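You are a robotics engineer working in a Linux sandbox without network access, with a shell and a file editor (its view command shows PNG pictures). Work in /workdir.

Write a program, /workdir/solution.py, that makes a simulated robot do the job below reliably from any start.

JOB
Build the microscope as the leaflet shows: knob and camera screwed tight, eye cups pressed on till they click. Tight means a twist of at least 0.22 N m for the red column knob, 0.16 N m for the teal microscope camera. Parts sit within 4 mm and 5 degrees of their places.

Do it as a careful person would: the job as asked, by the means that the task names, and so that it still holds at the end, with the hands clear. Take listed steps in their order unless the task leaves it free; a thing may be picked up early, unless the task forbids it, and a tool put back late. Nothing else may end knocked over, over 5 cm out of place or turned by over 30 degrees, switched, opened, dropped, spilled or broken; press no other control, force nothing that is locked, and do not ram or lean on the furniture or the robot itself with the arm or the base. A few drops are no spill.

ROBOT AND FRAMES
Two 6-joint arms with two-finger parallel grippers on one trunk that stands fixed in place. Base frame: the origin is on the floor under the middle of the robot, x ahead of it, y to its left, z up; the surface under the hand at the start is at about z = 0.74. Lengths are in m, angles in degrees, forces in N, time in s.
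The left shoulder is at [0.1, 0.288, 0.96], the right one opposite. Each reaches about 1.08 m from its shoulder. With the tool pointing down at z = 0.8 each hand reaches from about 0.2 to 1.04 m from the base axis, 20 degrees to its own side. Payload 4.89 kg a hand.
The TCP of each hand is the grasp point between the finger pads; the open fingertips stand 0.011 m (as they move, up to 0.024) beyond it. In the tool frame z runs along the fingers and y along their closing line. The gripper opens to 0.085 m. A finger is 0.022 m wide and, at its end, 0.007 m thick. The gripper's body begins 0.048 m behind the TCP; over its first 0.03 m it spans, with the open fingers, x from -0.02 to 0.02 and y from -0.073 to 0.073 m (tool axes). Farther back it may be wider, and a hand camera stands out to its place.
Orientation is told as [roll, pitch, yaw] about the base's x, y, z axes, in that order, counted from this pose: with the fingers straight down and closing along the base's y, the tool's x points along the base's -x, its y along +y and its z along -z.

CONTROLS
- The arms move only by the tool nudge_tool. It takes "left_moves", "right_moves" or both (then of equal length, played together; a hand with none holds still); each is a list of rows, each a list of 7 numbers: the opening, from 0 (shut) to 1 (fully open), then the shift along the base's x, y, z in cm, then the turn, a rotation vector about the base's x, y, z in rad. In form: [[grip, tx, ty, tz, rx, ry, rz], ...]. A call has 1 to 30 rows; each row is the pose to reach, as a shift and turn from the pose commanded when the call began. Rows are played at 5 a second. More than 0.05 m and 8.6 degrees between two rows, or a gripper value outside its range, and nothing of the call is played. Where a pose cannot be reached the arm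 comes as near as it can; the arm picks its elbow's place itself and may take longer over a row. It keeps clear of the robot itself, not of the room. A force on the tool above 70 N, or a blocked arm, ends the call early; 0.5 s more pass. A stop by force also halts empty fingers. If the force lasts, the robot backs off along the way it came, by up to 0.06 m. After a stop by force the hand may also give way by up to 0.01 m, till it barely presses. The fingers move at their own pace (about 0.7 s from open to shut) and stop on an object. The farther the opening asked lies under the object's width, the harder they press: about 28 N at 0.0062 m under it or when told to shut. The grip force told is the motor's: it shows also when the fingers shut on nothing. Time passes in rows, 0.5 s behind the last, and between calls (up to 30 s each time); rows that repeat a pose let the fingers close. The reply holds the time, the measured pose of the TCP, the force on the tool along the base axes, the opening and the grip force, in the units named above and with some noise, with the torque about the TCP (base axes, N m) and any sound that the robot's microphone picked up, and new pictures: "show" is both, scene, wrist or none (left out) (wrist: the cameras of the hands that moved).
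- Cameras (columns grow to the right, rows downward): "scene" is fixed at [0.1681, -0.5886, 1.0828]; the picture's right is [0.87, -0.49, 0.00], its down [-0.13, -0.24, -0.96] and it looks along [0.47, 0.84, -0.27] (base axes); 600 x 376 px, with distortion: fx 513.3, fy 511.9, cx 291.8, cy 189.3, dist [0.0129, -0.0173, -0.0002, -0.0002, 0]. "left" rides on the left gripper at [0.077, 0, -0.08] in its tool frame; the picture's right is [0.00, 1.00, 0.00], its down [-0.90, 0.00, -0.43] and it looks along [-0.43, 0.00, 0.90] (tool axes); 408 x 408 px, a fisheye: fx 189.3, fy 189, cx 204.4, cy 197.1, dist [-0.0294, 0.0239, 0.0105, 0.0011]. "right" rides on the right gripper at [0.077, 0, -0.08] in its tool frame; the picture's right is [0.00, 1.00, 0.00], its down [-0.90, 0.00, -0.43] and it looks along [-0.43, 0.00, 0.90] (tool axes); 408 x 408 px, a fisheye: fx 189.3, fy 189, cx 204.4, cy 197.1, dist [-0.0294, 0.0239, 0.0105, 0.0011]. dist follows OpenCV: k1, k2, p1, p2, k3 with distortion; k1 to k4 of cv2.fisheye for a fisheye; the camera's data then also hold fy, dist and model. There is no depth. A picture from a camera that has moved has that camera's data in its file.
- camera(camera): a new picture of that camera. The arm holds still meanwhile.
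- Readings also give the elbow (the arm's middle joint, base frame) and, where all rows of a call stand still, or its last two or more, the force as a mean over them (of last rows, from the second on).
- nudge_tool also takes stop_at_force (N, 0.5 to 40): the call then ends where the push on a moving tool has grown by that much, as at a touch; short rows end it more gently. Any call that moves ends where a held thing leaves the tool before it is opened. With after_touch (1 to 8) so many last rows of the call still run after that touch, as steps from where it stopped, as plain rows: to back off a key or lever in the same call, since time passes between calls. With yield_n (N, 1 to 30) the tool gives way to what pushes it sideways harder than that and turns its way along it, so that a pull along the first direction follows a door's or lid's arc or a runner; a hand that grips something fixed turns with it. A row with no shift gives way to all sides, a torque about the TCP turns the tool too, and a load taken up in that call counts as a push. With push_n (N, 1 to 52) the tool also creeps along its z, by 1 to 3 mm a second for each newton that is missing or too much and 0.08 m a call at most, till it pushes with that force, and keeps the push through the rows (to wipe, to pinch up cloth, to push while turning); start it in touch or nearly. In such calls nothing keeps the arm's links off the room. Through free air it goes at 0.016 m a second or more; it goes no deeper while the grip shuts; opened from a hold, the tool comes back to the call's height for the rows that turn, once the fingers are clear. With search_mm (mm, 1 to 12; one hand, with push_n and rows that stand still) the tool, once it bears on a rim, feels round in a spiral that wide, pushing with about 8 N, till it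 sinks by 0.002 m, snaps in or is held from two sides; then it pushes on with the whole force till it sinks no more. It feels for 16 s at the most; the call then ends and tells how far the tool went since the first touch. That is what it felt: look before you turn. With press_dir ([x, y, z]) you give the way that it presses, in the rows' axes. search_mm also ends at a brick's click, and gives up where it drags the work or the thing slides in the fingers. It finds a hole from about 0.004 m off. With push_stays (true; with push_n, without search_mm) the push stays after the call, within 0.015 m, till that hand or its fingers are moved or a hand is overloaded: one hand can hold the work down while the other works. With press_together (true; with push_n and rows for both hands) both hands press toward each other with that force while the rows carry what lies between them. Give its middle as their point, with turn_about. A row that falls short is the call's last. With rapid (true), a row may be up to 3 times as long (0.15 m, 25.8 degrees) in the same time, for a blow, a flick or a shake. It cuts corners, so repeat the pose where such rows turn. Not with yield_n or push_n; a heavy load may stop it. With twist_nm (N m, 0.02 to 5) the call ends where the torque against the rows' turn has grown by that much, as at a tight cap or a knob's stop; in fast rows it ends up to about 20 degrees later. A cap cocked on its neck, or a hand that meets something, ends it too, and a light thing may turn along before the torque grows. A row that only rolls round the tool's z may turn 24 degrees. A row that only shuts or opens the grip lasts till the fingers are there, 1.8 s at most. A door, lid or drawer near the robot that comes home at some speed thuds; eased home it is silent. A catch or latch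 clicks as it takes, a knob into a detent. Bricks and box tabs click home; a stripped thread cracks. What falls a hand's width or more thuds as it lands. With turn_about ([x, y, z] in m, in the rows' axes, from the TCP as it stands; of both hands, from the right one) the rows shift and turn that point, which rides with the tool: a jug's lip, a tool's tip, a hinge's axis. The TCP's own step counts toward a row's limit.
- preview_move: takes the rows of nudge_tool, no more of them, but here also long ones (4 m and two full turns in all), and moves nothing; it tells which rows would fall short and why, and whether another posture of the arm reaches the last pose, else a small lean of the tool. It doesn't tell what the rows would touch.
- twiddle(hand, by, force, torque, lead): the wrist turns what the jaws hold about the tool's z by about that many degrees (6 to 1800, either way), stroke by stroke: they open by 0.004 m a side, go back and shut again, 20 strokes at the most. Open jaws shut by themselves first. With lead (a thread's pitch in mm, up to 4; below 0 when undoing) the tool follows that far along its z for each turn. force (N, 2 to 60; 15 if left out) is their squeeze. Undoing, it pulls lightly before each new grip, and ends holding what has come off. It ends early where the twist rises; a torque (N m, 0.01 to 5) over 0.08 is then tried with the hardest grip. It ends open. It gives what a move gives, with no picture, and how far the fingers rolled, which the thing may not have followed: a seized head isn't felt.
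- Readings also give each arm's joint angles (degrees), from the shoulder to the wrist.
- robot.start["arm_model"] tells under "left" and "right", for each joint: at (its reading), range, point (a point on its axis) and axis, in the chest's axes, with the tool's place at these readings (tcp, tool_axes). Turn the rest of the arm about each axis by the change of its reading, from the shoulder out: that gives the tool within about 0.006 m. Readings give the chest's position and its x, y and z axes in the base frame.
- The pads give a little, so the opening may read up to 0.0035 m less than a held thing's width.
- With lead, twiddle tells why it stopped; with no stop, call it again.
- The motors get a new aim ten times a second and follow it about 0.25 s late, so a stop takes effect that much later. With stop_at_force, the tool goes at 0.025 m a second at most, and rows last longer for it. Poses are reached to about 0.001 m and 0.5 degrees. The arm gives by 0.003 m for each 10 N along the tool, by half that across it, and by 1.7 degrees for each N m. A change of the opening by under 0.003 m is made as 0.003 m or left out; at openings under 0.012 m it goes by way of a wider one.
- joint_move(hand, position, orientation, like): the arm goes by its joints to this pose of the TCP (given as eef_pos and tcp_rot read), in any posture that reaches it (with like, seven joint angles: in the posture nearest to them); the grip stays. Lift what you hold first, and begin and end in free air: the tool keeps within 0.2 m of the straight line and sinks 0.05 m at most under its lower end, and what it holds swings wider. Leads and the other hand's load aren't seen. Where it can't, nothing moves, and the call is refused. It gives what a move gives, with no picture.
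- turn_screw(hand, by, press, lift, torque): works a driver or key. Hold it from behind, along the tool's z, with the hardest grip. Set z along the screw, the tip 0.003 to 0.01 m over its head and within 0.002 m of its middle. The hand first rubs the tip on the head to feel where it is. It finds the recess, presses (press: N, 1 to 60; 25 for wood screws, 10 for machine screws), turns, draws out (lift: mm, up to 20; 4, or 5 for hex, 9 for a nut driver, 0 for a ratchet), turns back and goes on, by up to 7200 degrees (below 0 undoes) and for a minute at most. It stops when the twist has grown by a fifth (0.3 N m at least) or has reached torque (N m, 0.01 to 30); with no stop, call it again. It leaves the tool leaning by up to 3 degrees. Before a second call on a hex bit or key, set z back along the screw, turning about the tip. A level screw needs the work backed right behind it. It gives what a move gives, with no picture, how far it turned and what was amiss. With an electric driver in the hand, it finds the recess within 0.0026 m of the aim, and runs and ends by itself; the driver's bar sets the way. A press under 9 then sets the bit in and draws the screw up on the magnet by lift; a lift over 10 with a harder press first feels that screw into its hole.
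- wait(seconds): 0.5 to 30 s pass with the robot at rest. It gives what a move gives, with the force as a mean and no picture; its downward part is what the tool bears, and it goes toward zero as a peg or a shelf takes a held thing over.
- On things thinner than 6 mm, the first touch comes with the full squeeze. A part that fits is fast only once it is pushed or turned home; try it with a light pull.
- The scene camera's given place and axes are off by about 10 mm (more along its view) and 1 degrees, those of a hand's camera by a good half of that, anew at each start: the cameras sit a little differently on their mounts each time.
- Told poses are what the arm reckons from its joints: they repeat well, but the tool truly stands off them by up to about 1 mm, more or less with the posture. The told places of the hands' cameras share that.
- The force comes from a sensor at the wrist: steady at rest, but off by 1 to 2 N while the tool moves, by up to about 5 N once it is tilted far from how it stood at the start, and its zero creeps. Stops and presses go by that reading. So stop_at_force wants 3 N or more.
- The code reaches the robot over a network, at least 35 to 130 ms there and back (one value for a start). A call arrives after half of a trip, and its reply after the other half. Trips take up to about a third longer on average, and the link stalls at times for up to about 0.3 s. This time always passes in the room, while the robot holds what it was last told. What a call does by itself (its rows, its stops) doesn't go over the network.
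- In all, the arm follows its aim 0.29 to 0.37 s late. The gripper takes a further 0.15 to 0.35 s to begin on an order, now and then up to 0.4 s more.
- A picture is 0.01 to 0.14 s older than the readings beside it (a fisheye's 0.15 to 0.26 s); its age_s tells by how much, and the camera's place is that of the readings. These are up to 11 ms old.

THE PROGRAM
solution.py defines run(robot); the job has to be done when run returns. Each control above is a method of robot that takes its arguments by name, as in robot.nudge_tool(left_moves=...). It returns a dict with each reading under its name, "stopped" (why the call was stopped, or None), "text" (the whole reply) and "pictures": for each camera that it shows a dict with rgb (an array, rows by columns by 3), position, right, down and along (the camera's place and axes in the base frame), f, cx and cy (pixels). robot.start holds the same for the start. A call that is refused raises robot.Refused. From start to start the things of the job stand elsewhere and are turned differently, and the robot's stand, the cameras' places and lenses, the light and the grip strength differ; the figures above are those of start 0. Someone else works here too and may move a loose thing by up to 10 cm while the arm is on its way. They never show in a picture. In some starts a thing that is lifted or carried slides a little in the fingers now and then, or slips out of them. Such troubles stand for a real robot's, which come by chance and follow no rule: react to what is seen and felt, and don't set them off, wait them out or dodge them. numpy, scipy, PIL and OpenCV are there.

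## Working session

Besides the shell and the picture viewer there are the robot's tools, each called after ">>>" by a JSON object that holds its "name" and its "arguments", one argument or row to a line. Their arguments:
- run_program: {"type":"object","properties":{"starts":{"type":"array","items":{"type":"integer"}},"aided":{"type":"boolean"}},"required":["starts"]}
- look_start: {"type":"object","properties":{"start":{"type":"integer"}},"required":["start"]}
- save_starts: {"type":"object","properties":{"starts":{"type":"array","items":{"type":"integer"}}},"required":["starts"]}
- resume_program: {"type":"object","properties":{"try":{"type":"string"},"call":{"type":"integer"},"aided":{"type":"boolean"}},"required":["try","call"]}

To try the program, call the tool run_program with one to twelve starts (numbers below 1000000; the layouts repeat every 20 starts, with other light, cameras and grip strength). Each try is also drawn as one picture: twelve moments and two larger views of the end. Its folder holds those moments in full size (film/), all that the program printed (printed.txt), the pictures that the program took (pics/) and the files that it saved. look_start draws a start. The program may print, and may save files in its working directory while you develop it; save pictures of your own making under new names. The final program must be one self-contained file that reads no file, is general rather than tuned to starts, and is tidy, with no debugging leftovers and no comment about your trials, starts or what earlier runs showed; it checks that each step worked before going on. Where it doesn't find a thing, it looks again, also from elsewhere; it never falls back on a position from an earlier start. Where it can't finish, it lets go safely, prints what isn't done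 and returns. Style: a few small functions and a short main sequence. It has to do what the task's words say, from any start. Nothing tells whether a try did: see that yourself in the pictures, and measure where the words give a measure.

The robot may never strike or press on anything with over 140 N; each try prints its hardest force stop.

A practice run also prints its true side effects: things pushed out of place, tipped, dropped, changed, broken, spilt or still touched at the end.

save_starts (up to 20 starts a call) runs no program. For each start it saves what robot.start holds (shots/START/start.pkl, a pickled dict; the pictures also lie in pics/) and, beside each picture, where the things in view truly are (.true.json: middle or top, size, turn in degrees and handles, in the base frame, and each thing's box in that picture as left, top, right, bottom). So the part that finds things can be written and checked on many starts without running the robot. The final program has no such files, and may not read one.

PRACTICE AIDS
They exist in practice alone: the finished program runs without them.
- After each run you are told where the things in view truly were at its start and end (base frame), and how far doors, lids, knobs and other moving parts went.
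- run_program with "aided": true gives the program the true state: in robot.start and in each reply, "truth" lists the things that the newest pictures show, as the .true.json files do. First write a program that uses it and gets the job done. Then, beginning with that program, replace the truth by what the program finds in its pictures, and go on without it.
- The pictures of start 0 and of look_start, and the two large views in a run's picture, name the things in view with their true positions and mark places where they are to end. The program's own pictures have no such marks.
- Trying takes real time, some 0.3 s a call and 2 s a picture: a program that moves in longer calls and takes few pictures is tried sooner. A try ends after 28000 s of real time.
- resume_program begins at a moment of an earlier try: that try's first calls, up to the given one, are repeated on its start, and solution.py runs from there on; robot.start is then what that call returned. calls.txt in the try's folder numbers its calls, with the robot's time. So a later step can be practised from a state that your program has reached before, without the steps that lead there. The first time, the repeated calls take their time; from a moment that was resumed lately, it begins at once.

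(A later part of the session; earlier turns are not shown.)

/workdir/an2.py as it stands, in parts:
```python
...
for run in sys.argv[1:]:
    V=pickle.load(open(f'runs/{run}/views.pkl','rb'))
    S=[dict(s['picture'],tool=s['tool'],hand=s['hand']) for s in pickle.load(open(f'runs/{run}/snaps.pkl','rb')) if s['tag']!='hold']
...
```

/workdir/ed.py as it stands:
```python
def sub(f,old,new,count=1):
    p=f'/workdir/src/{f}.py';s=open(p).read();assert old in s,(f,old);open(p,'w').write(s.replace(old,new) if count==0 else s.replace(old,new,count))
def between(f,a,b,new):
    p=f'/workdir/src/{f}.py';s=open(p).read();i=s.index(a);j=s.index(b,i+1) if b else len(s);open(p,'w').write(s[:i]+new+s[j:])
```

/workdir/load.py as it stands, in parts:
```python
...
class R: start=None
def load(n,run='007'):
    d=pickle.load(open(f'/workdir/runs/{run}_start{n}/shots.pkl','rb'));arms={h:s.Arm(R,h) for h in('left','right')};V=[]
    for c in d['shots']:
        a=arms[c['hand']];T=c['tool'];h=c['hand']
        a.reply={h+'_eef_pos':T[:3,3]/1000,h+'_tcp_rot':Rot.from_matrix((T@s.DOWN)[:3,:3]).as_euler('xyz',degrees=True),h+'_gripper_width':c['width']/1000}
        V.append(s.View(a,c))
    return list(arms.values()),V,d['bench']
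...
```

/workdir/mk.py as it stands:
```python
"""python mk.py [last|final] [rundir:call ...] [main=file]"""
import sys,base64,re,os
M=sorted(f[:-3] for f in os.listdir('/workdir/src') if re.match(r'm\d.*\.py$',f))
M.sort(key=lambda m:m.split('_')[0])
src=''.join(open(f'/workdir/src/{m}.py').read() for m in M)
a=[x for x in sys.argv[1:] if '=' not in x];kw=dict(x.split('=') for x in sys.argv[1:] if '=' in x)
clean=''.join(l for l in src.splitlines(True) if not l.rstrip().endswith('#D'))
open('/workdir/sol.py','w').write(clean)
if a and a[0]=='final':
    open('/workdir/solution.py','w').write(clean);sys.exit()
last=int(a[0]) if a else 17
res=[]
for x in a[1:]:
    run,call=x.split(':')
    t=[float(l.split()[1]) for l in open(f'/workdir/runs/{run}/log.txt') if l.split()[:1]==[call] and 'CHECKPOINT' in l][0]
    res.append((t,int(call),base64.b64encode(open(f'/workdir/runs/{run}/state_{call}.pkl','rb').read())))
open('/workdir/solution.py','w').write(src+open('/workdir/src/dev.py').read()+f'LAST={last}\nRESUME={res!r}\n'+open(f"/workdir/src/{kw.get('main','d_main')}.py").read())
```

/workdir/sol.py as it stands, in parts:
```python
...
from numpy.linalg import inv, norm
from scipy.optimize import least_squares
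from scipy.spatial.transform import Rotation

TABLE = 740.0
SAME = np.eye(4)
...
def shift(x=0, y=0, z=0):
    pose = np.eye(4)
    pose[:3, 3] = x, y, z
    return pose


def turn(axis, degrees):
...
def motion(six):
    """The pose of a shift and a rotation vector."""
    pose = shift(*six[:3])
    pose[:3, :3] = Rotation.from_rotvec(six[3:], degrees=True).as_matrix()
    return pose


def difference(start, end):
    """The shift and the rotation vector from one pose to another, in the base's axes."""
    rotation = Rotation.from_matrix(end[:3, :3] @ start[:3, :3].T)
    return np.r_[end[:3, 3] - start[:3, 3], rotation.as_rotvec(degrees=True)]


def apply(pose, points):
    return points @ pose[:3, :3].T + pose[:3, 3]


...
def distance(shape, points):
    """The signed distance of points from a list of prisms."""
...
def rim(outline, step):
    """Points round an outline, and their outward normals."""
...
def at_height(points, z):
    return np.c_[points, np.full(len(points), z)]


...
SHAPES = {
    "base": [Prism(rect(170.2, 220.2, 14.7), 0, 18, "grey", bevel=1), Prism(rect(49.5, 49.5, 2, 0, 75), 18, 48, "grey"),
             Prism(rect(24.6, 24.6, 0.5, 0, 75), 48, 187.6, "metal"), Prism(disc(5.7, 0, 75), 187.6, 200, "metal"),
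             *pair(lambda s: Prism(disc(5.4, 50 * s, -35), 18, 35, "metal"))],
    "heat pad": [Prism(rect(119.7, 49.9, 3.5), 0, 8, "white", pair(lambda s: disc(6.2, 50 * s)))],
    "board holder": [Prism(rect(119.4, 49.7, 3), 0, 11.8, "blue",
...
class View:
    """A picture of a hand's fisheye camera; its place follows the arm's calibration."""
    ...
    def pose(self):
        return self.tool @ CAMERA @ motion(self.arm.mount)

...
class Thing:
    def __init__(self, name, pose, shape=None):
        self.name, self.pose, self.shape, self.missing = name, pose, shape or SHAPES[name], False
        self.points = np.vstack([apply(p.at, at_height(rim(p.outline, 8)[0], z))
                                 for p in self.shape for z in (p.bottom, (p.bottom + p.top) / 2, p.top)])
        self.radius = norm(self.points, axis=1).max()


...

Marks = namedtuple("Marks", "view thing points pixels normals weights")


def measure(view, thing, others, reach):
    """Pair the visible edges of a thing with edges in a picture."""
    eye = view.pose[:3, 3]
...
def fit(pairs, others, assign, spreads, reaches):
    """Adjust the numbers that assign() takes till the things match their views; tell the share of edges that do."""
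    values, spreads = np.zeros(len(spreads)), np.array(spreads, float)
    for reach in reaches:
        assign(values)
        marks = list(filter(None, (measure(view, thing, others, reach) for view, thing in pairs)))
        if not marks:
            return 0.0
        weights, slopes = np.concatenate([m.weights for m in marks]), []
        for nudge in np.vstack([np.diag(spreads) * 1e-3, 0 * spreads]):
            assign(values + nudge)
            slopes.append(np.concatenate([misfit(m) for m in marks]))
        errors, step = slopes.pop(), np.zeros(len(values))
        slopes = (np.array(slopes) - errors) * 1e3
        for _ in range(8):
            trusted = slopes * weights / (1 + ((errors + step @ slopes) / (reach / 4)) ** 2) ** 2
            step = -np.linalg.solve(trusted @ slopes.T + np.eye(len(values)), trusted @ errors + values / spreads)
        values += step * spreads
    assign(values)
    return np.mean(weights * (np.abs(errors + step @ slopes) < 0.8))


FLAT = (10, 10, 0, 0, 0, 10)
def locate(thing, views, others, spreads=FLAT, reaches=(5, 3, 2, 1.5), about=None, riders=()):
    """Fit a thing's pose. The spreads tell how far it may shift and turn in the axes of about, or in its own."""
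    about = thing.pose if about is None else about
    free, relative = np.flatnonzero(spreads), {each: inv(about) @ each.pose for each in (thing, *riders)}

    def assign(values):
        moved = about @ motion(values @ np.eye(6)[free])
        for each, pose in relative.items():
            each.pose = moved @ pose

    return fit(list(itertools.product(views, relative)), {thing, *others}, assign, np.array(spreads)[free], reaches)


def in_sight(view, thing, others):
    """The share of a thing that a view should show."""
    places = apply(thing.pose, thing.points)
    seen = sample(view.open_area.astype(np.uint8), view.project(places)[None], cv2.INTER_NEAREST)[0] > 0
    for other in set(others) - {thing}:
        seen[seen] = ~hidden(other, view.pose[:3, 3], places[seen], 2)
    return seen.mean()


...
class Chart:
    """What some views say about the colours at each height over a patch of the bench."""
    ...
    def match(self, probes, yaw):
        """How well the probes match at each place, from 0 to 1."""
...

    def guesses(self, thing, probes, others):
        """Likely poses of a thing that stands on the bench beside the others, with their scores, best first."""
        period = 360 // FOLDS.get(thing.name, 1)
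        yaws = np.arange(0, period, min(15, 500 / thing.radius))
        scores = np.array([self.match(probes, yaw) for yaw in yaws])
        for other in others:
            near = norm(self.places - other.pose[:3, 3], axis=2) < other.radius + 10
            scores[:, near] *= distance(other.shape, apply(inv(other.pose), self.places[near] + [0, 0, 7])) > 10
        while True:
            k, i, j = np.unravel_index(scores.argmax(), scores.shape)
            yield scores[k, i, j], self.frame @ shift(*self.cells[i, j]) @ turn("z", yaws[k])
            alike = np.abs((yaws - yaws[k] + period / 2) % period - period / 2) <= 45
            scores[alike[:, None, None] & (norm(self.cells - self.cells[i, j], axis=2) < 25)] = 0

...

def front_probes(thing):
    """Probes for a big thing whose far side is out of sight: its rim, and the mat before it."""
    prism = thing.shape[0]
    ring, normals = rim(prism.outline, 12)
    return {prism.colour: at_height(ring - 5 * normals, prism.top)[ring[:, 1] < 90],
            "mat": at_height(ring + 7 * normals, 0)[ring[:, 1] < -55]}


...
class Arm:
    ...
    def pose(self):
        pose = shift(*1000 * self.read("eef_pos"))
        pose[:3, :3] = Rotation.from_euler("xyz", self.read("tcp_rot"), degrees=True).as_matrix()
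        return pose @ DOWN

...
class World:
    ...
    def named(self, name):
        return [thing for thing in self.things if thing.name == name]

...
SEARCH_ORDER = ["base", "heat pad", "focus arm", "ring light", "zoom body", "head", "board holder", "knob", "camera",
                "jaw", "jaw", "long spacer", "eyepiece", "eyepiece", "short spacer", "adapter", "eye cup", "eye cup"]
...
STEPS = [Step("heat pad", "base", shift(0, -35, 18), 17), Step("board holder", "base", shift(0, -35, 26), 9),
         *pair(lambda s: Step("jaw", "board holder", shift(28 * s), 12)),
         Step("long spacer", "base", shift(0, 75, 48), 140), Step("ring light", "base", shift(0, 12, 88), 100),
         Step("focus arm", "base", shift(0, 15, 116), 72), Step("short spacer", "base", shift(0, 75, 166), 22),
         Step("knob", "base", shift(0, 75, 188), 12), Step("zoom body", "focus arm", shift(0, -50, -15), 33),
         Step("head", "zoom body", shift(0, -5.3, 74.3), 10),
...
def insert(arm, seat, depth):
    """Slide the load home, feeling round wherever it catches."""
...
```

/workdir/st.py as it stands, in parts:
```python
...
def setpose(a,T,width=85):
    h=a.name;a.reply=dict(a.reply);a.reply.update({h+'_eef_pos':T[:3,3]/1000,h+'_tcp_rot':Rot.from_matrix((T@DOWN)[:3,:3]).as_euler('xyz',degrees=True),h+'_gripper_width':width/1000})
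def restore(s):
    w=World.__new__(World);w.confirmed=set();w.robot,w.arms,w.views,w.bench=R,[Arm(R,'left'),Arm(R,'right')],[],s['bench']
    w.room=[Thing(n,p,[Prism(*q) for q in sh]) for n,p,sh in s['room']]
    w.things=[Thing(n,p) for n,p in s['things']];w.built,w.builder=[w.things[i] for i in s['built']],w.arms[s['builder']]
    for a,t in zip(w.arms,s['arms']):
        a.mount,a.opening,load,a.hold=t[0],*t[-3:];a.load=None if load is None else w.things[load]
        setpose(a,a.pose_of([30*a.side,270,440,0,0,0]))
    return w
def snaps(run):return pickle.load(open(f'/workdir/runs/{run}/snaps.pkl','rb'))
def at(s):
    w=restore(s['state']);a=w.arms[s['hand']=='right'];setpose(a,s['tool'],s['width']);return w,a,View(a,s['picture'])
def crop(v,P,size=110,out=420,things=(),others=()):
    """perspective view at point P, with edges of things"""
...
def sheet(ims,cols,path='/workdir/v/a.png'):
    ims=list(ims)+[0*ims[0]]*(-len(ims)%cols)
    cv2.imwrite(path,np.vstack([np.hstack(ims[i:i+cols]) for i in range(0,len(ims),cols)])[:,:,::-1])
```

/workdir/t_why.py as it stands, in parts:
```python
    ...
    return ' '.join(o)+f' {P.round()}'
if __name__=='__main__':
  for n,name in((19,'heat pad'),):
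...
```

View /workdir/runs/014_start112/film.png

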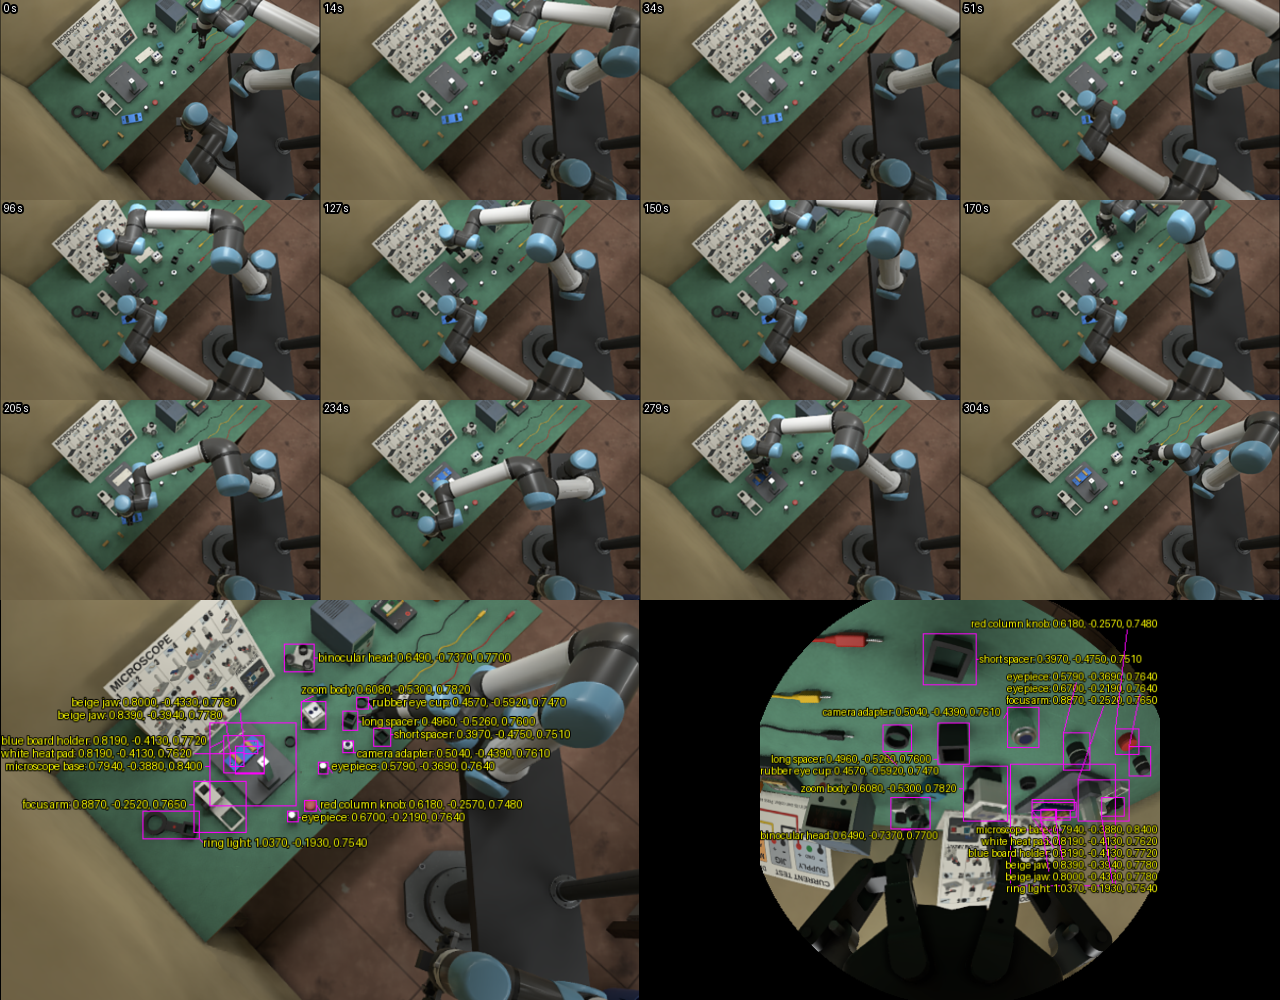

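```bash
cd /workdir && python - <<'E'
from ed import *
sub('m1_geo','from scipy.optimize import least_squares\n','from scipy.optimize import least_squares\nfrom scipy.spatial import ConvexHull\n')
sub('m1_geo','''def apply(pose, points):''','''def slant(pose):
    """The angle between a pose's z and the vertical."""
    return np.degrees(np.arccos(np.clip(pose[2, 2], -1, 1)))


def apply(pose, points):''')
# ---- fitting
sub('m2b_fit','''        self.points = np.vstack([apply(p.at, at_height(rim(p.outline, 8)[0], z))
                                 for p in self.shape for z in (p.bottom, (p.bottom + p.top) / 2, p.top)])
        self.radius = norm(self.points, axis=1).max()
''','''        self.points = rim_points(self.shape, 8)
        self.radius = norm(self.points, axis=1).max()


def rim_points(shape, step):
    return np.vstack([apply(p.at, at_height(rim(p.outline, step)[0], z))
                      for p in shape for z in (p.bottom, (p.bottom + p.top) / 2, p.top)])
''')
sub('m2b_fit','''Marks = namedtuple("Marks", "view thing points pixels normals weights")
''','''Marks = namedtuple("Marks", "view thing points pixels normals weights")

# The share of the expected edge points that pictures bear out, and their number.
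Match = namedtuple("Match", "share count")
''')
sub('m2b_fit','till the things match their views; tell the share of edges that do.','till the things match their views.')
sub('m2b_fit','            return 0.0\n','            return Match(0.0, 0.0)\n')
sub('m2b_fit','''    return np.mean(weights * (np.abs(errors + step @ slopes) < 0.8))
''','''    borne = weights * (np.abs(errors + step @ slopes) < 0.8)
    return Match(borne.mean(), borne.sum())
''')
sub('m2b_fit','''in the axes of about, or in its own."""
    about = thing.pose if about is None else about
''','''in the axes of about, or in level ones."""
    about = shift(*thing.pose[:3, 3]) if about is None else about
''')
sub('m2b_fit','''def in_sight(''','''def refit(thing, views, others, starts, *options):
    """Fit a thing from several starts, and keep the pose that most edges bear out."""
    results = []
    for thing.pose in starts:
        results.append((locate(thing, views, others, *options), thing.pose))
    match, thing.pose = max(results, key=lambda result: result[0].count)
    return match


def in_sight(''')
# ---- finding
between('m2c_find','    def guesses(','def front_probes','''    def guesses(self, thing, probes, others, period=360):
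        """Likely poses of a thing that stands on the bench beside the others, with their scores, best first."""
        yaws = np.arange(0, period, min(15, 500 / thing.radius))
        scores = np.array([self.match(probes, yaw) for yaw in yaws])
        for other in others:
            near = norm(self.places - other.pose[:3, 3], axis=2) < other.radius + 10
            scores[:, near] *= distance(other.shape, apply(inv(other.pose), self.places[near] + [0, 0, 7])) > 10
        while True:
            k, i, j = np.unravel_index(scores.argmax(), scores.shape)
            yield scores[k, i, j], self.frame @ shift(*self.cells[i, j]) @ turn("z", yaws[k])
            alike = np.abs((yaws - yaws[k] + period / 2) % period - period / 2) <= 45
            scores[alike[:, None, None] & (norm(self.cells - self.cells[i, j], axis=2) < 25)] = 0

    def find(self, name, others, rest=SAME):
        """How well the colours and edges of a part that lies in this way match at best, and its pose there."""
        thing, results = Thing(name, SAME), []
        lying = Thing(name, SAME, [prism._replace(at=rest @ prism.at) for prism in thing.shape])
        for score, place in itertools.islice(self.guesses(lying, probes_of(lying), others, period_of(name, rest)), 6):
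            if results and score < 0.85 * results[0][2]:
                break
            thing.pose = place @ rest
            views = sorted(self.views, key=lambda view: norm(view.pose[:3, 3] - place[:3, 3]))[:7]
            spreads = FLAT if rest is SAME else (10, 10, 1, 4, 4, 10)
            results.append((score * locate(thing, views, others, spreads, (4, 2.5, 1.5)).share, thing.pose, score))
        return max(results, key=lambda result: result[0])[:2]


FOLDS = {"heat pad": 2, "board holder": 2, "jaw": 2, "zoom body": 2, "long spacer": 4, "short spacer": 4, "camera": 4,
         "knob": 24, "eyepiece": 24, "eye cup": 24, "adapter": 24}


def period_of(name, rest):
    """The turn on the bench after which a part looks the same again."""
    return 360 // FOLDS.get(name, 1) if abs(rest[2, 2]) > 0.99 else 360


def twins(name, pose):
    """The poses in which a part looks just as in this one."""
    return [pose @ turn("z", yaw) for yaw in range(0, 360, period_of(name, SAME))]


@functools.cache
def rests(name):
    """The ways in which a part can lie on the bench, the upright one first."""
    points = rim_points(SHAPES[name], 2)
    cloud = np.random.default_rng(0).uniform(points.min(0), points.max(0), (20000, 3))
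    middle = cloud[distance(SHAPES[name], cloud) < 0].mean(0)
    rocks = np.array([(turn("z", yaw) @ turn("x", 10))[:3, 2] for yaw in range(0, 360, 30)])
    found, same = [SAME], [SAME] + [turn("x", 180)] * (len(SHAPES[name]) == 1)
    for face in sorted(ConvexHull(points - middle).equations.round(3).tolist(), key=lambda face: -face[3]):
        rest = motion(np.r_[0, 0, 0, Rotation.align_vectors([0, 0, -1], face[:3])[0].as_rotvec(degrees=True)])
        steady = (apply(rest, points - middle) @ rocks.T).min(0).max() < face[3] + 0.2
        if steady and all(twin[2] @ rest[2] < 0.96 for known in found + same for twin in twins(name, known)):
            found.append(shift(z=-face[3]) @ rest @ shift(*-middle) * 1)
            same.append(rest)
    return found


def probes_of(thing):
    """Points on a thing's upper faces by colour, points in it, and points round it through which the mat shows."""
    rng, faces, solid = np.random.default_rng(0), {}, []
    for prism in (prism for prism in thing.shape if min(prism.outline[2:4]) > 4.5):
        x, y, a, b, _ = prism.outline
        inner = rng.uniform([x - a, y - b, prism.bottom], [x + a, y + b, prism.top], (600, 3))
        inner = inner[distance([prism._replace(bottom=-999, top=999, at=SAME)], inner) < -1]
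        ring = rim(prism.outline, 0.5)[0]
        skin = [at_height(inner[:, :2], prism.top), at_height(inner[:, :2], prism.bottom)]
        skin += [np.c_[ring, rng.uniform(prism.bottom + 1, prism.top - 1, len(ring))]] if prism.top > prism.bottom + 4 else []
        skin = apply(prism.at, rng.permutation(np.vstack(skin)))
        top = skin[(distance(thing.shape, skin + [0, 0, 0.5]) > 0.4) & (distance(thing.shape, skin + [0, 0, 9]) > 4)][:30]
        if len(top):
            faces.setdefault(prism.colour, []).append(top)
        solid.append(top if prism.colour in ("metal", "glass") else apply(prism.at, inner[:30]))
    low, high = thing.points.min(0) - 12, thing.points.max(0) + 12
    points = rng.uniform([low[0], low[1], -20], [high[0], high[1], min(high[2], 70)], (8000, 3)).clip([-999, -999, 0])
    gap, beneath = distance(thing.shape, points), [points * [1, 1, 0] + [0, 0, z] for z in (1, 20, 35, 50)]
    free = (gap > 6) & (gap < 14) & (np.min([distance(thing.shape, p) for p in beneath], 0) > 6 - 0.3 * points[:, 2])
    faces.update(solid=solid, mat=[points[free]])
    return {colour: rng.permutation(np.vstack(found))[:90 if colour == "mat" else 45] for colour, found in faces.items()}


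''')
sub('m2c_find','''if steady and all(twin[2] @ rest[2] < 0.96 for known in found + same for twin in twins(name, known)):
            found.append(shift(z=-face[3]) @ rest @ shift(*-middle) * 1)
            same.append(rest)
''','''if steady and all(twin[2, :3] @ rest[2, :3] < 0.96 for known in found + same for twin in twins(name, known)):
            found.append(shift(z=-face[3]) @ rest @ shift(*-middle))
''')
sub('m2c_find','found, same = [SAME], [SAME] + [turn("x", 180)] * (len(SHAPES[name]) == 1)','found, same = [SAME], [turn("x", 180)] * (len(SHAPES[name]) == 1)')
E
python mk.py 17; python - <<'E'
import time
from sol import *
np.set_printoptions(precision=2,suppress=True)
for n in dict.fromkeys(s.part for s in STEPS):
    t=time.time();R=rests(n);print(n,round(time.time()-t,1),[ (r[2,:3].round(2).tolist(), round(apply(r,Thing(n,SAME).points)[:,2].max())) for r in R[1:]])
E
cat t_find.py load.py; ls runs/*/views.pkl
```

```text
heat pad 0.1 [([0.0, -1.0, 0.0], 50)]
board holder 0.1 [([0.0, -1.0, 0.0], 50), ([-1.0, 0.0, 0.0], 119)]
jaw 0.0 [([-1.0, 0.0, 0.0], 16), ([-0.0, 0.0, -1.0], 25), ([0.0, -1.0, 0.0], 40)]
long spacer 0.1 [([-1.0, 0.0, 0.0], 36), ([-0.71, -0.71, 0.0], 48)]
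ring light 0.2 [([0.0, 0.13, -0.99], 33), ([0.99, -0.13, 0.0], 72), ([-0.99, -0.13, 0.0], 72), ([0.0, -1.0, 0.0], 166)]
focus arm 0.2 [([-0.0, 0.0, -1.0], 50), ([-0.92, 0.0, 0.39], 78), ([0.92, 0.0, 0.39], 78), ([0.0, -1.0, -0.0], 164)]
short spacer 0.0 [([-1.0, 0.0, 0.0], 36), ([-0.71, -0.71, 0.0], 48)]
knob 0.3 [([-0.75, -0.66, 0.0], 33)]
zoom body 0.4 [([0.0, -1.0, 0.0], 56), ([-0.93, -0.06, 0.36], 73), ([-1.0, 0.0, 0.0], 69), ([-0.84, -0.54, 0.0], 72), ([-0.84, 0.54, 0.0], 72), ([-0.0, 0.0, -1.0], 84), ([-0.72, 0.0, -0.69], 84)]
head 0.2 [([0.0, 0.94, 0.34], 76), ([0.0, -1.0, 0.0], 80), ([0.0, -0.15, -0.99], 61), ([-0.91, -0.41, 0.0], 95), ([0.91, -0.41, 0.0], 95), ([-0.92, -0.28, 0.26], 100), ([-0.69, -0.46, -0.56], 83), ([-0.86, -0.39, -0.33], 88), ([0.69, -0.46, -0.56], 83), ([0.92, -0.28, 0.26], 100), ([0.86, -0.39, -0.33], 88), ([-0.49, -0.37, -0.79], 81), ([0.49, -0.37, -0.79], 81), ([0.0, 0.5, -0.87], 80)]
eyepiece 0.3 [([-0.87, -0.5, -0.0], 29), ([-0.0, 0.0, -1.0], 49)]
eye cup 0.2 [([0.0, -1.0, 0.0], 33)]
adapter 0.3 [([-0.71, -0.71, 0.0], 30), ([-0.0, 0.0, -1.0], 43)]
camera 0.1 [([-0.0, 0.0, -1.0], 38), ([-1.0, 0.0, 0.0], 38), ([-0.71, -0.71, 0.0], 48)]
from load import *
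from g import *
import time,sys,os
M=pickle.load(open('mounts.pkl','rb'));ims=[]
ORDER=['leaflet','power supply','base','heat pad','focus arm','ring light','zoom body','head','board holder','knob','camera','jaw','jaw','long spacer','eyepiece','eyepiece','short spacer','adapter','eye cup','eye cup']
for n in [int(x) for x in sys.argv[1:]] or NS:
    arms,V,B=load(n);T=true(n)
    for a in arms:a.mount=M[n,a.name]
    t=time.time();B2=s.find_bench(V)
    C=s.Chart(V,B2@s.shift(0,-1060),640,1060);F=[];out=[]
    for k in ORDER[:int(os.environ.get('K',99))]:
        th=s.Thing(k,s.SAME);
        if k in ORDER[:2]: q,th.pose=next(C.guesses(th,s.front_probes(th),F));C.log=[(1,0,q)]
        else: q=C.find(th,F)
        F.append(th)
        D=[s.difference(th.pose,Q) for a,Q in T if a==k]
        e=str((np.linalg.inv(B2)@th.pose)[:2,3].round())+f'{s.difference(B2,th.pose)[5]:.0f}'
        if D:
            d=min(D,key=lambda d:np.abs(d[:2]).sum());p=360/s.FOLDS.get(k,1);e=f'{np.hypot(*d[:2]):.0f}/{abs((d[5]+p/2)%p-p/2) if p>15 else 0:.0f}'
        if k in('leaflet','power supply','head','eye cup','camera') or not e[:2] in('0/','1/','2/'):out.append(k[:5]+' '+','.join(f'{x[2]*100:.0f}*{x[0]*100:.0f}' for x in sorted(C.log,key=lambda x:-x[0]*x[2])[:2])+' '+e)
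    print(n,' | '.join(out),round(time.time()-t,1))
import pickle,numpy as np,sol as s
from scipy.spatial.transform import Rotation as Rot
from tr import truth
NAME={'microscope base':'base','white heat pad':'heat pad','blue board holder':'board holder','beige jaw':'jaw','red column knob':'knob','binocular head':'head','camera adapter':'adapter','rubber eye cup':'eye cup','teal microscope camera':'camera'}
def true(n):
    o=[]
    for t in truth(n%20):
        k=NAME.get(t['name'],t['name'])
        if k in s.SHAPES and not any(k==a and np.linalg.norm(T[:2,3]-1000*np.array(t['centre'][:2]))<9 for a,T in o): o.append((k,s.shift(1000*t['centre'][0],1000*t['centre'][1],740)@s.turn('z',t['yaw'])))
    return o
class R: start=None
def load(n,run='007'):
    d=pickle.load(open(f'/workdir/runs/{run}_start{n}/shots.pkl','rb'));arms={h:s.Arm(R,h) for h in('left','right')};V=[]
    for c in d['shots']:
        a=arms[c['hand']];T=c['tool'];h=c['hand']
        a.reply={h+'_eef_pos':T[:3,3]/1000,h+'_tcp_rot':Rot.from_matrix((T@s.DOWN)[:3,:3]).as_euler('xyz',degrees=True),h+'_gripper_width':c['width']/1000}
        V.append(s.View(a,c))
    return list(arms.values()),V,d['bench']
NS=[100,102,106,107,108,110,111,112,113,119]
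runs/010_start100/views.pkl
runs/010_start101/views.pkl
runs/010_start111/views.pkl
runs/012_start101/views.pkl
runs/012_start111/views.pkl
runs/014_start101/views.pkl
runs/014_start102/views.pkl
runs/014_start104/views.pkl
runs/014_start112/views.pkl
```

```bash
cd /workdir && export OMP_NUM_THREADS=1 OPENBLAS_NUM_THREADS=1 && python - <<'E'
from ed import *
sub('m2c_find','< face[3] + 0.2','< face[3] + 0.04')
E
python mk.py 17; python - <<'E'
import time
from sol import *
np.set_printoptions(precision=2,suppress=True)
for n in dict.fromkeys(s.part for s in STEPS):
    t=time.time();R=rests(n);print(n,[ (r[2,:3].round(2).tolist(), round(apply(r,Thing(n,SAME).points)[:,2].max())) for r in R[1:]])
E
cat > t_find.py <<'E'
"""survey finder on saved views: python t_find.py RUN..."""
import st,pickle,sys,time,glob
from sol import *
from load import true
def views_of(run):
    f=min(glob.glob(f'runs/{run}/state_*.pkl'),key=lambda f:int(f.split('_')[-1][:-4]));w=st.restore(pickle.load(open(f,'rb')));V=[]
    for c in pickle.load(open(f'runs/{run}/views.pkl','rb')):
        a=w.arms[c['hand']=='right'];st.setpose(a,c['tool'],c['width']);V.append(View(a,c))
    return w,V
if __name__=='__main__':
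  for run in sys.argv[1:]:
    w,V=views_of(run);t=time.time();V=V[:14]
    C=Chart(V,w.bench@shift(0,-1040),640,1040);F=w.things[:2];out=[]
    for k in SEARCH_ORDER:
        m,P=C.find(k,F);F=F+[Thing(k,P)]
        d=min((difference(P,q.pose) for q in w.named(k)),key=lambda d:norm(d[:2]));p=period_of(k,SAME)
        out.append(f'{k[:4]} {m*100:.0f}'+(f' !!{norm(d[:2]):.0f}/{d[5]:.0f}' if norm(d[:2])>3 or p>15 and abs((d[5]+p/2)%p-p/2)>8 else ''))
    print(run,'|'.join(out),round(time.time()-t),flush=True)
E
(python t_find.py 010_start100 010_start111 014_start101 & python t_find.py 014_start102 014_start104 014_start112; wait); grep found runs/014_start104/log.txt | awk '{printf "%s %s %s|",$4,$5,$6}'
```

```text
heat pad [([0.0, -1.0, 0.0], 50)]
board holder [([0.0, -1.0, 0.0], 50), ([-1.0, 0.0, 0.0], 119)]
jaw [([-1.0, 0.0, 0.0], 16), ([-0.0, 0.0, -1.0], 25), ([0.0, -1.0, 0.0], 40)]
long spacer [([-1.0, 0.0, 0.0], 36), ([-0.71, -0.71, 0.0], 48)]
ring light [([0.0, 0.13, -0.99], 33), ([0.99, -0.13, 0.0], 72), ([-0.99, -0.13, 0.0], 72), ([0.0, -1.0, 0.0], 166)]
focus arm [([-0.0, 0.0, -1.0], 50), ([-0.92, 0.0, 0.39], 78), ([0.92, 0.0, 0.39], 78), ([0.0, -1.0, -0.0], 164)]
short spacer [([-1.0, 0.0, 0.0], 36), ([-0.71, -0.71, 0.0], 48)]
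knob [([-0.75, -0.66, 0.0], 33)]
zoom body [([0.0, -1.0, 0.0], 56), ([-0.93, -0.06, 0.36], 73), ([-1.0, 0.0, 0.0], 69), ([-0.84, -0.54, 0.0], 72), ([-0.84, 0.54, 0.0], 72), ([-0.0, 0.0, -1.0], 84), ([-0.72, 0.0, -0.69], 84)]
head [([0.0, 0.94, 0.34], 76), ([0.0, -1.0, 0.0], 80), ([0.0, -0.15, -0.99], 61), ([-0.91, -0.41, 0.0], 95), ([0.91, -0.41, 0.0], 95), ([-0.69, -0.46, -0.56], 83), ([0.69, -0.46, -0.56], 83), ([0.0, 0.5, -0.87], 80)]
eyepiece [([-0.87, -0.5, -0.0], 29), ([-0.0, 0.0, -1.0], 49)]
eye cup [([0.0, -1.0, 0.0], 33)]
adapter [([-0.71, -0.71, 0.0], 30), ([-0.0, 0.0, -1.0], 43)]
camera [([-0.0, 0.0, -1.0], 38), ([-1.0, 0.0, 0.0], 38), ([-0.71, -0.71, 0.0], 48)]
010_start100 base 44|heat 78|focu 45|ring 51|zoom 55|head 16 !!10/-4|boar 62|knob 82|came 60 !!4/-0|jaw 55|jaw 47|long 67|eyep 49|eyep 34|shor 55 !!491/40|adap 48|eye  48|eye  43 27
014_start102 base 44|heat 80|focu 53|ring 63|zoom 50|head 13 !!15/2|boar 71|knob 76|came 56|jaw 67|jaw 54|long 58|eyep 44|eyep 41|shor 50|adap 49|eye  40|eye  40 29
010_start111 base 40|heat 74|focu 52|ring 52|zoom 57|head 17 !!4/11|boar 62|knob 83|came 59|jaw 64|jaw 55|long 64|eyep 51|eyep 45|shor 62|adap 59|eye  53|eye  49 27
014_start104 base 46|heat 79|focu 53|ring 60|zoom 55|head 13 !!14/-0|boar 71|knob 80|came 53|jaw 67|jaw 64|long 61|eyep 46|eyep 40|shor 56|adap 55|eye  42|eye  41 27
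014_start101 base 41|heat 80|focu 53|ring 57|zoom 56|head 31|boar 62|knob 78|came 60|jaw 59|jaw 54|long 58|eyep 52|eyep 37|shor 59|adap 52|eye  51|eye  49 35
014_start112 base 40|heat 78|focu 47|ring 51|zoom 46|head 23|boar 66|knob 78|came 51|jaw 54|jaw 53|long 51|eyep 39|eyep 35|shor 58 !!114/74|adap 46|eye  40|eye  38 34
base 0.48 [591.65|heat pad 0.72|focus arm 0.60|ring light 0.60|zoom body 0.48|head 0.37 [809.15|board holder 0.66|knob 0.70 [546.40|camera 0.44 [562.06|jaw 0.60 [408.42|jaw 0.59 [465.98|long spacer 0.54|eyepiece 0.44 [687.76|eyepiece 0.38 [488.21|short spacer 0.51|adapter 0.53 [414.58|eye cup 0.41|eye cup 0.41|
```

```bash
cd /workdir && export OMP_NUM_THREADS=1 OPENBLAS_NUM_THREADS=1 && cat > /tmp/a.py <<'E'
import sys;sys.path.insert(0,'/workdir')
from t_find import *
w,V=views_of('014_start112');print([ (t.name,t.pose[:2,3]) for t in w.things if 'spacer' in t.name or 'cup' in t.name])
w,V=views_of('014_start104');h=w.named('head')[0];V=V[:14]
C=Chart(V,w.bench@shift(0,-1040),640,1040)
P=probes_of(Thing('head',SAME))
print({k:(len(v),v.mean(0),v.std(0)) for k,v in P.items()})
L=inv(C.frame)@h.pose;i,j=np.rint(L[:2,3]/3).astype(int);yaw=difference(SAME,L)[5]
for k in P:print(k,C.match({k:P[k]},yaw)[i,j])
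g=C.guesses(Thing('head',SAME),P,[])
for _ in range(6):
    s,T=next(g);t=Thing('head',T);vs=sorted(V,key=lambda v:norm(v.pose[:3,3]-T[:3,3]))[:7];print(s,difference(h.pose,T),locate(t,vs,[],FLAT,(4,2.5,1.5)),difference(h.pose,t.pose))
ims=[st.crop(v,h.pose[:3,3]+[0,0,25],150,300,[h]) for v in vs[:4]];st.sheet(ims,4)
E
python /tmp/a.py
```

```text
[('long spacer', array([ 496.2, -526. ])), ('short spacer', array([ 395.43, -473.96])), ('eye cup', array([ 456.58, -592.18])), ('eye cup', array([ 681.33, -460.96]))]
{'white': (45, array([  2.36, -10.44,  31.15]), array([28.86, 15.31,  3.38])), 'black': (45, array([ -9.42, -13.64,  51.79]), array([23.18, 27.35,  3.94])), 'solid': (45, array([-4.32, -4.47, 29.12]), array([26.22, 20.74, 11.55])), 'mat': (90, array([ 2.9 ,  1.3 , 34.85]), array([33.23, 31.66, 21.22]))}
white 0.1416857
black 0.4176079
solid 1.011269
mat 0.48173395
0.5382241 [-12.01  11.37   0.     0.     0.     2.27] Match(share=np.float32(0.24010776), count=np.float32(350.07712)) [-9.17 10.3   0.    0.    0.    0.19]
0.46526694 [-162.01  521.37    0.      0.      0.    174.85] Match(share=np.float32(0.20400771), count=np.float32(320.70013)) [-162.75  522.76    0.      0.      0.    173.63]
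0.44777247 [ -9.01 -15.63   0.     0.     0.   128.39] Match(share=np.float32(0.27555308), count=np.float32(381.36548)) [ -5.69 -14.42   0.     0.     0.   128.58]
0.4233954 [-129.01  536.37    0.      0.      0.    -17.65] Match(share=np.float32(0.2173395), count=np.float32(326.00925)) [-128.62  536.03    0.      0.      0.    -18.34]
0.41501802 [  -0.01    5.37    0.     -0.     -0.   -132.04] Match(share=np.float32(0.2673316), count=np.float32(327.74854)) [   0.79    2.87    0.     -0.     -0.   -131.16]
0.4121071 [-153.01  527.37    0.      0.      0.    -11.01] Match(share=np.float32(0.2302022), count=np.float32(363.02887)) [-154.25  526.51    0.      0.      0.    -11.4 ]
```

```bash
cd /workdir && export OMP_NUM_THREADS=1 OPENBLAS_NUM_THREADS=1 && python - <<'E'
from ed import *
between('m2c_find','def probes_of(','def front_probes','''def probes_of(name, rest):
    """Points on a lying part's upper faces by colour, points in it, and points round it through which the mat shows."""
    rng, faces, solid = np.random.default_rng(0), {}, []

    def gap(points):
        return distance(SHAPES[name], apply(inv(rest), points))

    for prism in (prism for prism in SHAPES[name] if min(prism.outline[2:4]) > 4.5):
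        x, y, a, b, _ = prism.outline
        inner = rng.uniform([x - a, y - b, prism.bottom], [x + a, y + b, prism.top], (600, 3))
        inner = inner[distance([prism._replace(bottom=-999, top=999, at=SAME)], inner) < -1]
        ring = rim(prism.outline, 0.5)[0]
        skin = [at_height(inner[:, :2], prism.top), at_height(inner[:, :2], prism.bottom)]
        if prism.top > prism.bottom + 4:
            skin.append(np.c_[ring, rng.uniform(prism.bottom + 1, prism.top - 1, len(ring))])
        skin = apply(rest @ prism.at, rng.permutation(np.vstack(skin)))
        top = skin[(gap(skin + [0, 0, 0.5]) > 0.4) & (gap(skin + [0, 0, 9]) > 4)][:30]
        if len(top) and prism.at is SAME:
            faces.setdefault(prism.colour, []).append(top)
        solid.append(top if prism.colour in ("metal", "glass") else apply(rest @ prism.at, inner[:30]))
    corners = apply(rest, rim_points(SHAPES[name], 8))
    low, high = corners.min(0) - 12, corners.max(0) + 12
    points = rng.uniform([low[0], low[1], -20], [high[0], high[1], min(high[2], 70)], (8000, 3)).clip([-999, -999, 0])
    beneath = np.min([gap(points * [1, 1, 0] + [0, 0, z]) for z in (1, 20, 35, 50)], 0)
    faces.update(solid=solid, mat=[points[(np.abs(gap(points) - 10) < 4) & (beneath > 6 - 0.3 * points[:, 2])]])
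    return {colour: rng.permutation(np.vstack(found))[:90 if colour == "mat" else 45] for colour, found in faces.items()}


''')
sub('m2c_find','''        lying = Thing(name, SAME, [prism._replace(at=rest @ prism.at) for prism in thing.shape])
        for score, place in itertools.islice(self.guesses(lying, probes_of(lying), others, period_of(name, rest)), 6):
''','''        for score, place in itertools.islice(self.guesses(probes_of(name, rest), others, period_of(name, rest)), 6):
''')
sub('m2c_find','''    def guesses(self, thing, probes, others, period=360):''','''    def guesses(self, probes, others=(), period=360):''')
sub('m2c_find','''min(15, 500 / thing.radius))''','''min(15, 600 / norm(probes["mat"][:, :2], axis=1).max()))''')
sub('m2c_find','def probes_of(','@functools.cache\ndef probes_of(') if 0 else None
E
python mk.py 17;(python t_find.py 010_start100 010_start111 014_start101 & python t_find.py 014_start102 014_start104 014_start112; wait)
cat > /tmp/a.py <<'E'
import sys,time;sys.path.insert(0,'/workdir')
import st
from sol import *
S=[s for s in st.snaps('014_start102') if s['tag']=='again' and s['n']==304]
w,a,_=st.at(S[0]);V=[st.at(s)[2] for s in S];z=w.named('zoom body')[0]
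half=130+z.radius;place=z.pose[:3,3]
C=Chart(V,w.bench@shift(*apply(inv(w.bench),place)[:2]-half),2*half,2*half);R=[]
for r in rests('zoom body'):
    t=time.time();m,P=C.find('zoom body',[o for o in w.things if o is not z],r);print(r[2,:3],round(m,2),P[:3,3],P[2,:3],round(time.time()-t,1));R.append((m,P))
z.pose=max(R,key=lambda r:r[0])[1]
st.sheet([st.crop(v,apply(z.pose,np.array([0,0,42.])),160,300,[z]) for v in V],4)
E
python /tmp/a.py
```

```text
010_start100 base 44|heat 79|focu 51|ring 51|zoom 59|head 45|boar 61|knob 82|came 60 !!4/-0|jaw 55|jaw 47|long 67|eyep 49|eyep 34|shor 55 !!491/40|adap 47|eye  48|eye  43 29
014_start102 base 44|heat 81|focu 59|ring 64|zoom 53|head 36|boar 71|knob 76|came 56|jaw 67|jaw 54|long 58|eyep 43|eyep 42|shor 50|adap 49|eye  40|eye  40 32
010_start111 base 40|heat 72|focu 60|ring 51|zoom 59|head 37|boar 62|knob 83|came 58|jaw 64|jaw 55|long 64|eyep 51|eyep 43|shor 62|adap 59|eye  53|eye  49 26
014_start104 base 46|heat 81|focu 60|ring 60|zoom 59|head 38|boar 72|knob 80|came 53|jaw 67|jaw 64|long 62|eyep 46|eyep 40|shor 56|adap 54|eye  42|eye  41 27
014_start101 base 41|heat 80|focu 58|ring 57|zoom 59|head 43|boar 62|knob 78|came 60|jaw 59|jaw 54|long 58|eyep 50|eyep 38|shor 59|adap 51|eye  51|eye  49 30
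014_start112 base 40|heat 77|focu 56|ring 51|zoom 50|head 30|boar 66|knob 78|came 52|jaw 54|jaw 53|long 53|eyep 39|eyep 36|shor 40|adap 46|eye  40|eye  38 27
[0. 0. 1.] 0.07 [588.3  -30.79 740.  ] [0. 0. 1.] 3.0
[ 0. -1.  0.] 0.55 [566.22  -9.73 767.66] [-0.01 -1.    0.01] 1.0
[-0.93 -0.06  0.36] 0.16 [572.17 -10.65 756.82] [-0.96 -0.07  0.28] 1.0
[-1.  0.  0.] 0.28 [563.54 -10.31 773.66] [-1.    0.01 -0.03] 0.9
[-0.84 -0.54  0.  ] 0.13 [571.62  -2.25 775.89] [-0.88 -0.47  0.05] 1.0
[-0.84  0.54  0.  ] 0.26 [568.02  -7.99 775.23] [-0.87  0.49 -0.01] 0.9
[-0.  0. -1.] 0.05 [573.65  -9.66 824.07] [-0.04  0.01 -1.  ] 2.3
[-0.72  0.   -0.69] 0.2 [600.95 -70.73 810.83] [-0.72 -0.04 -0.7 ] 1.2
```

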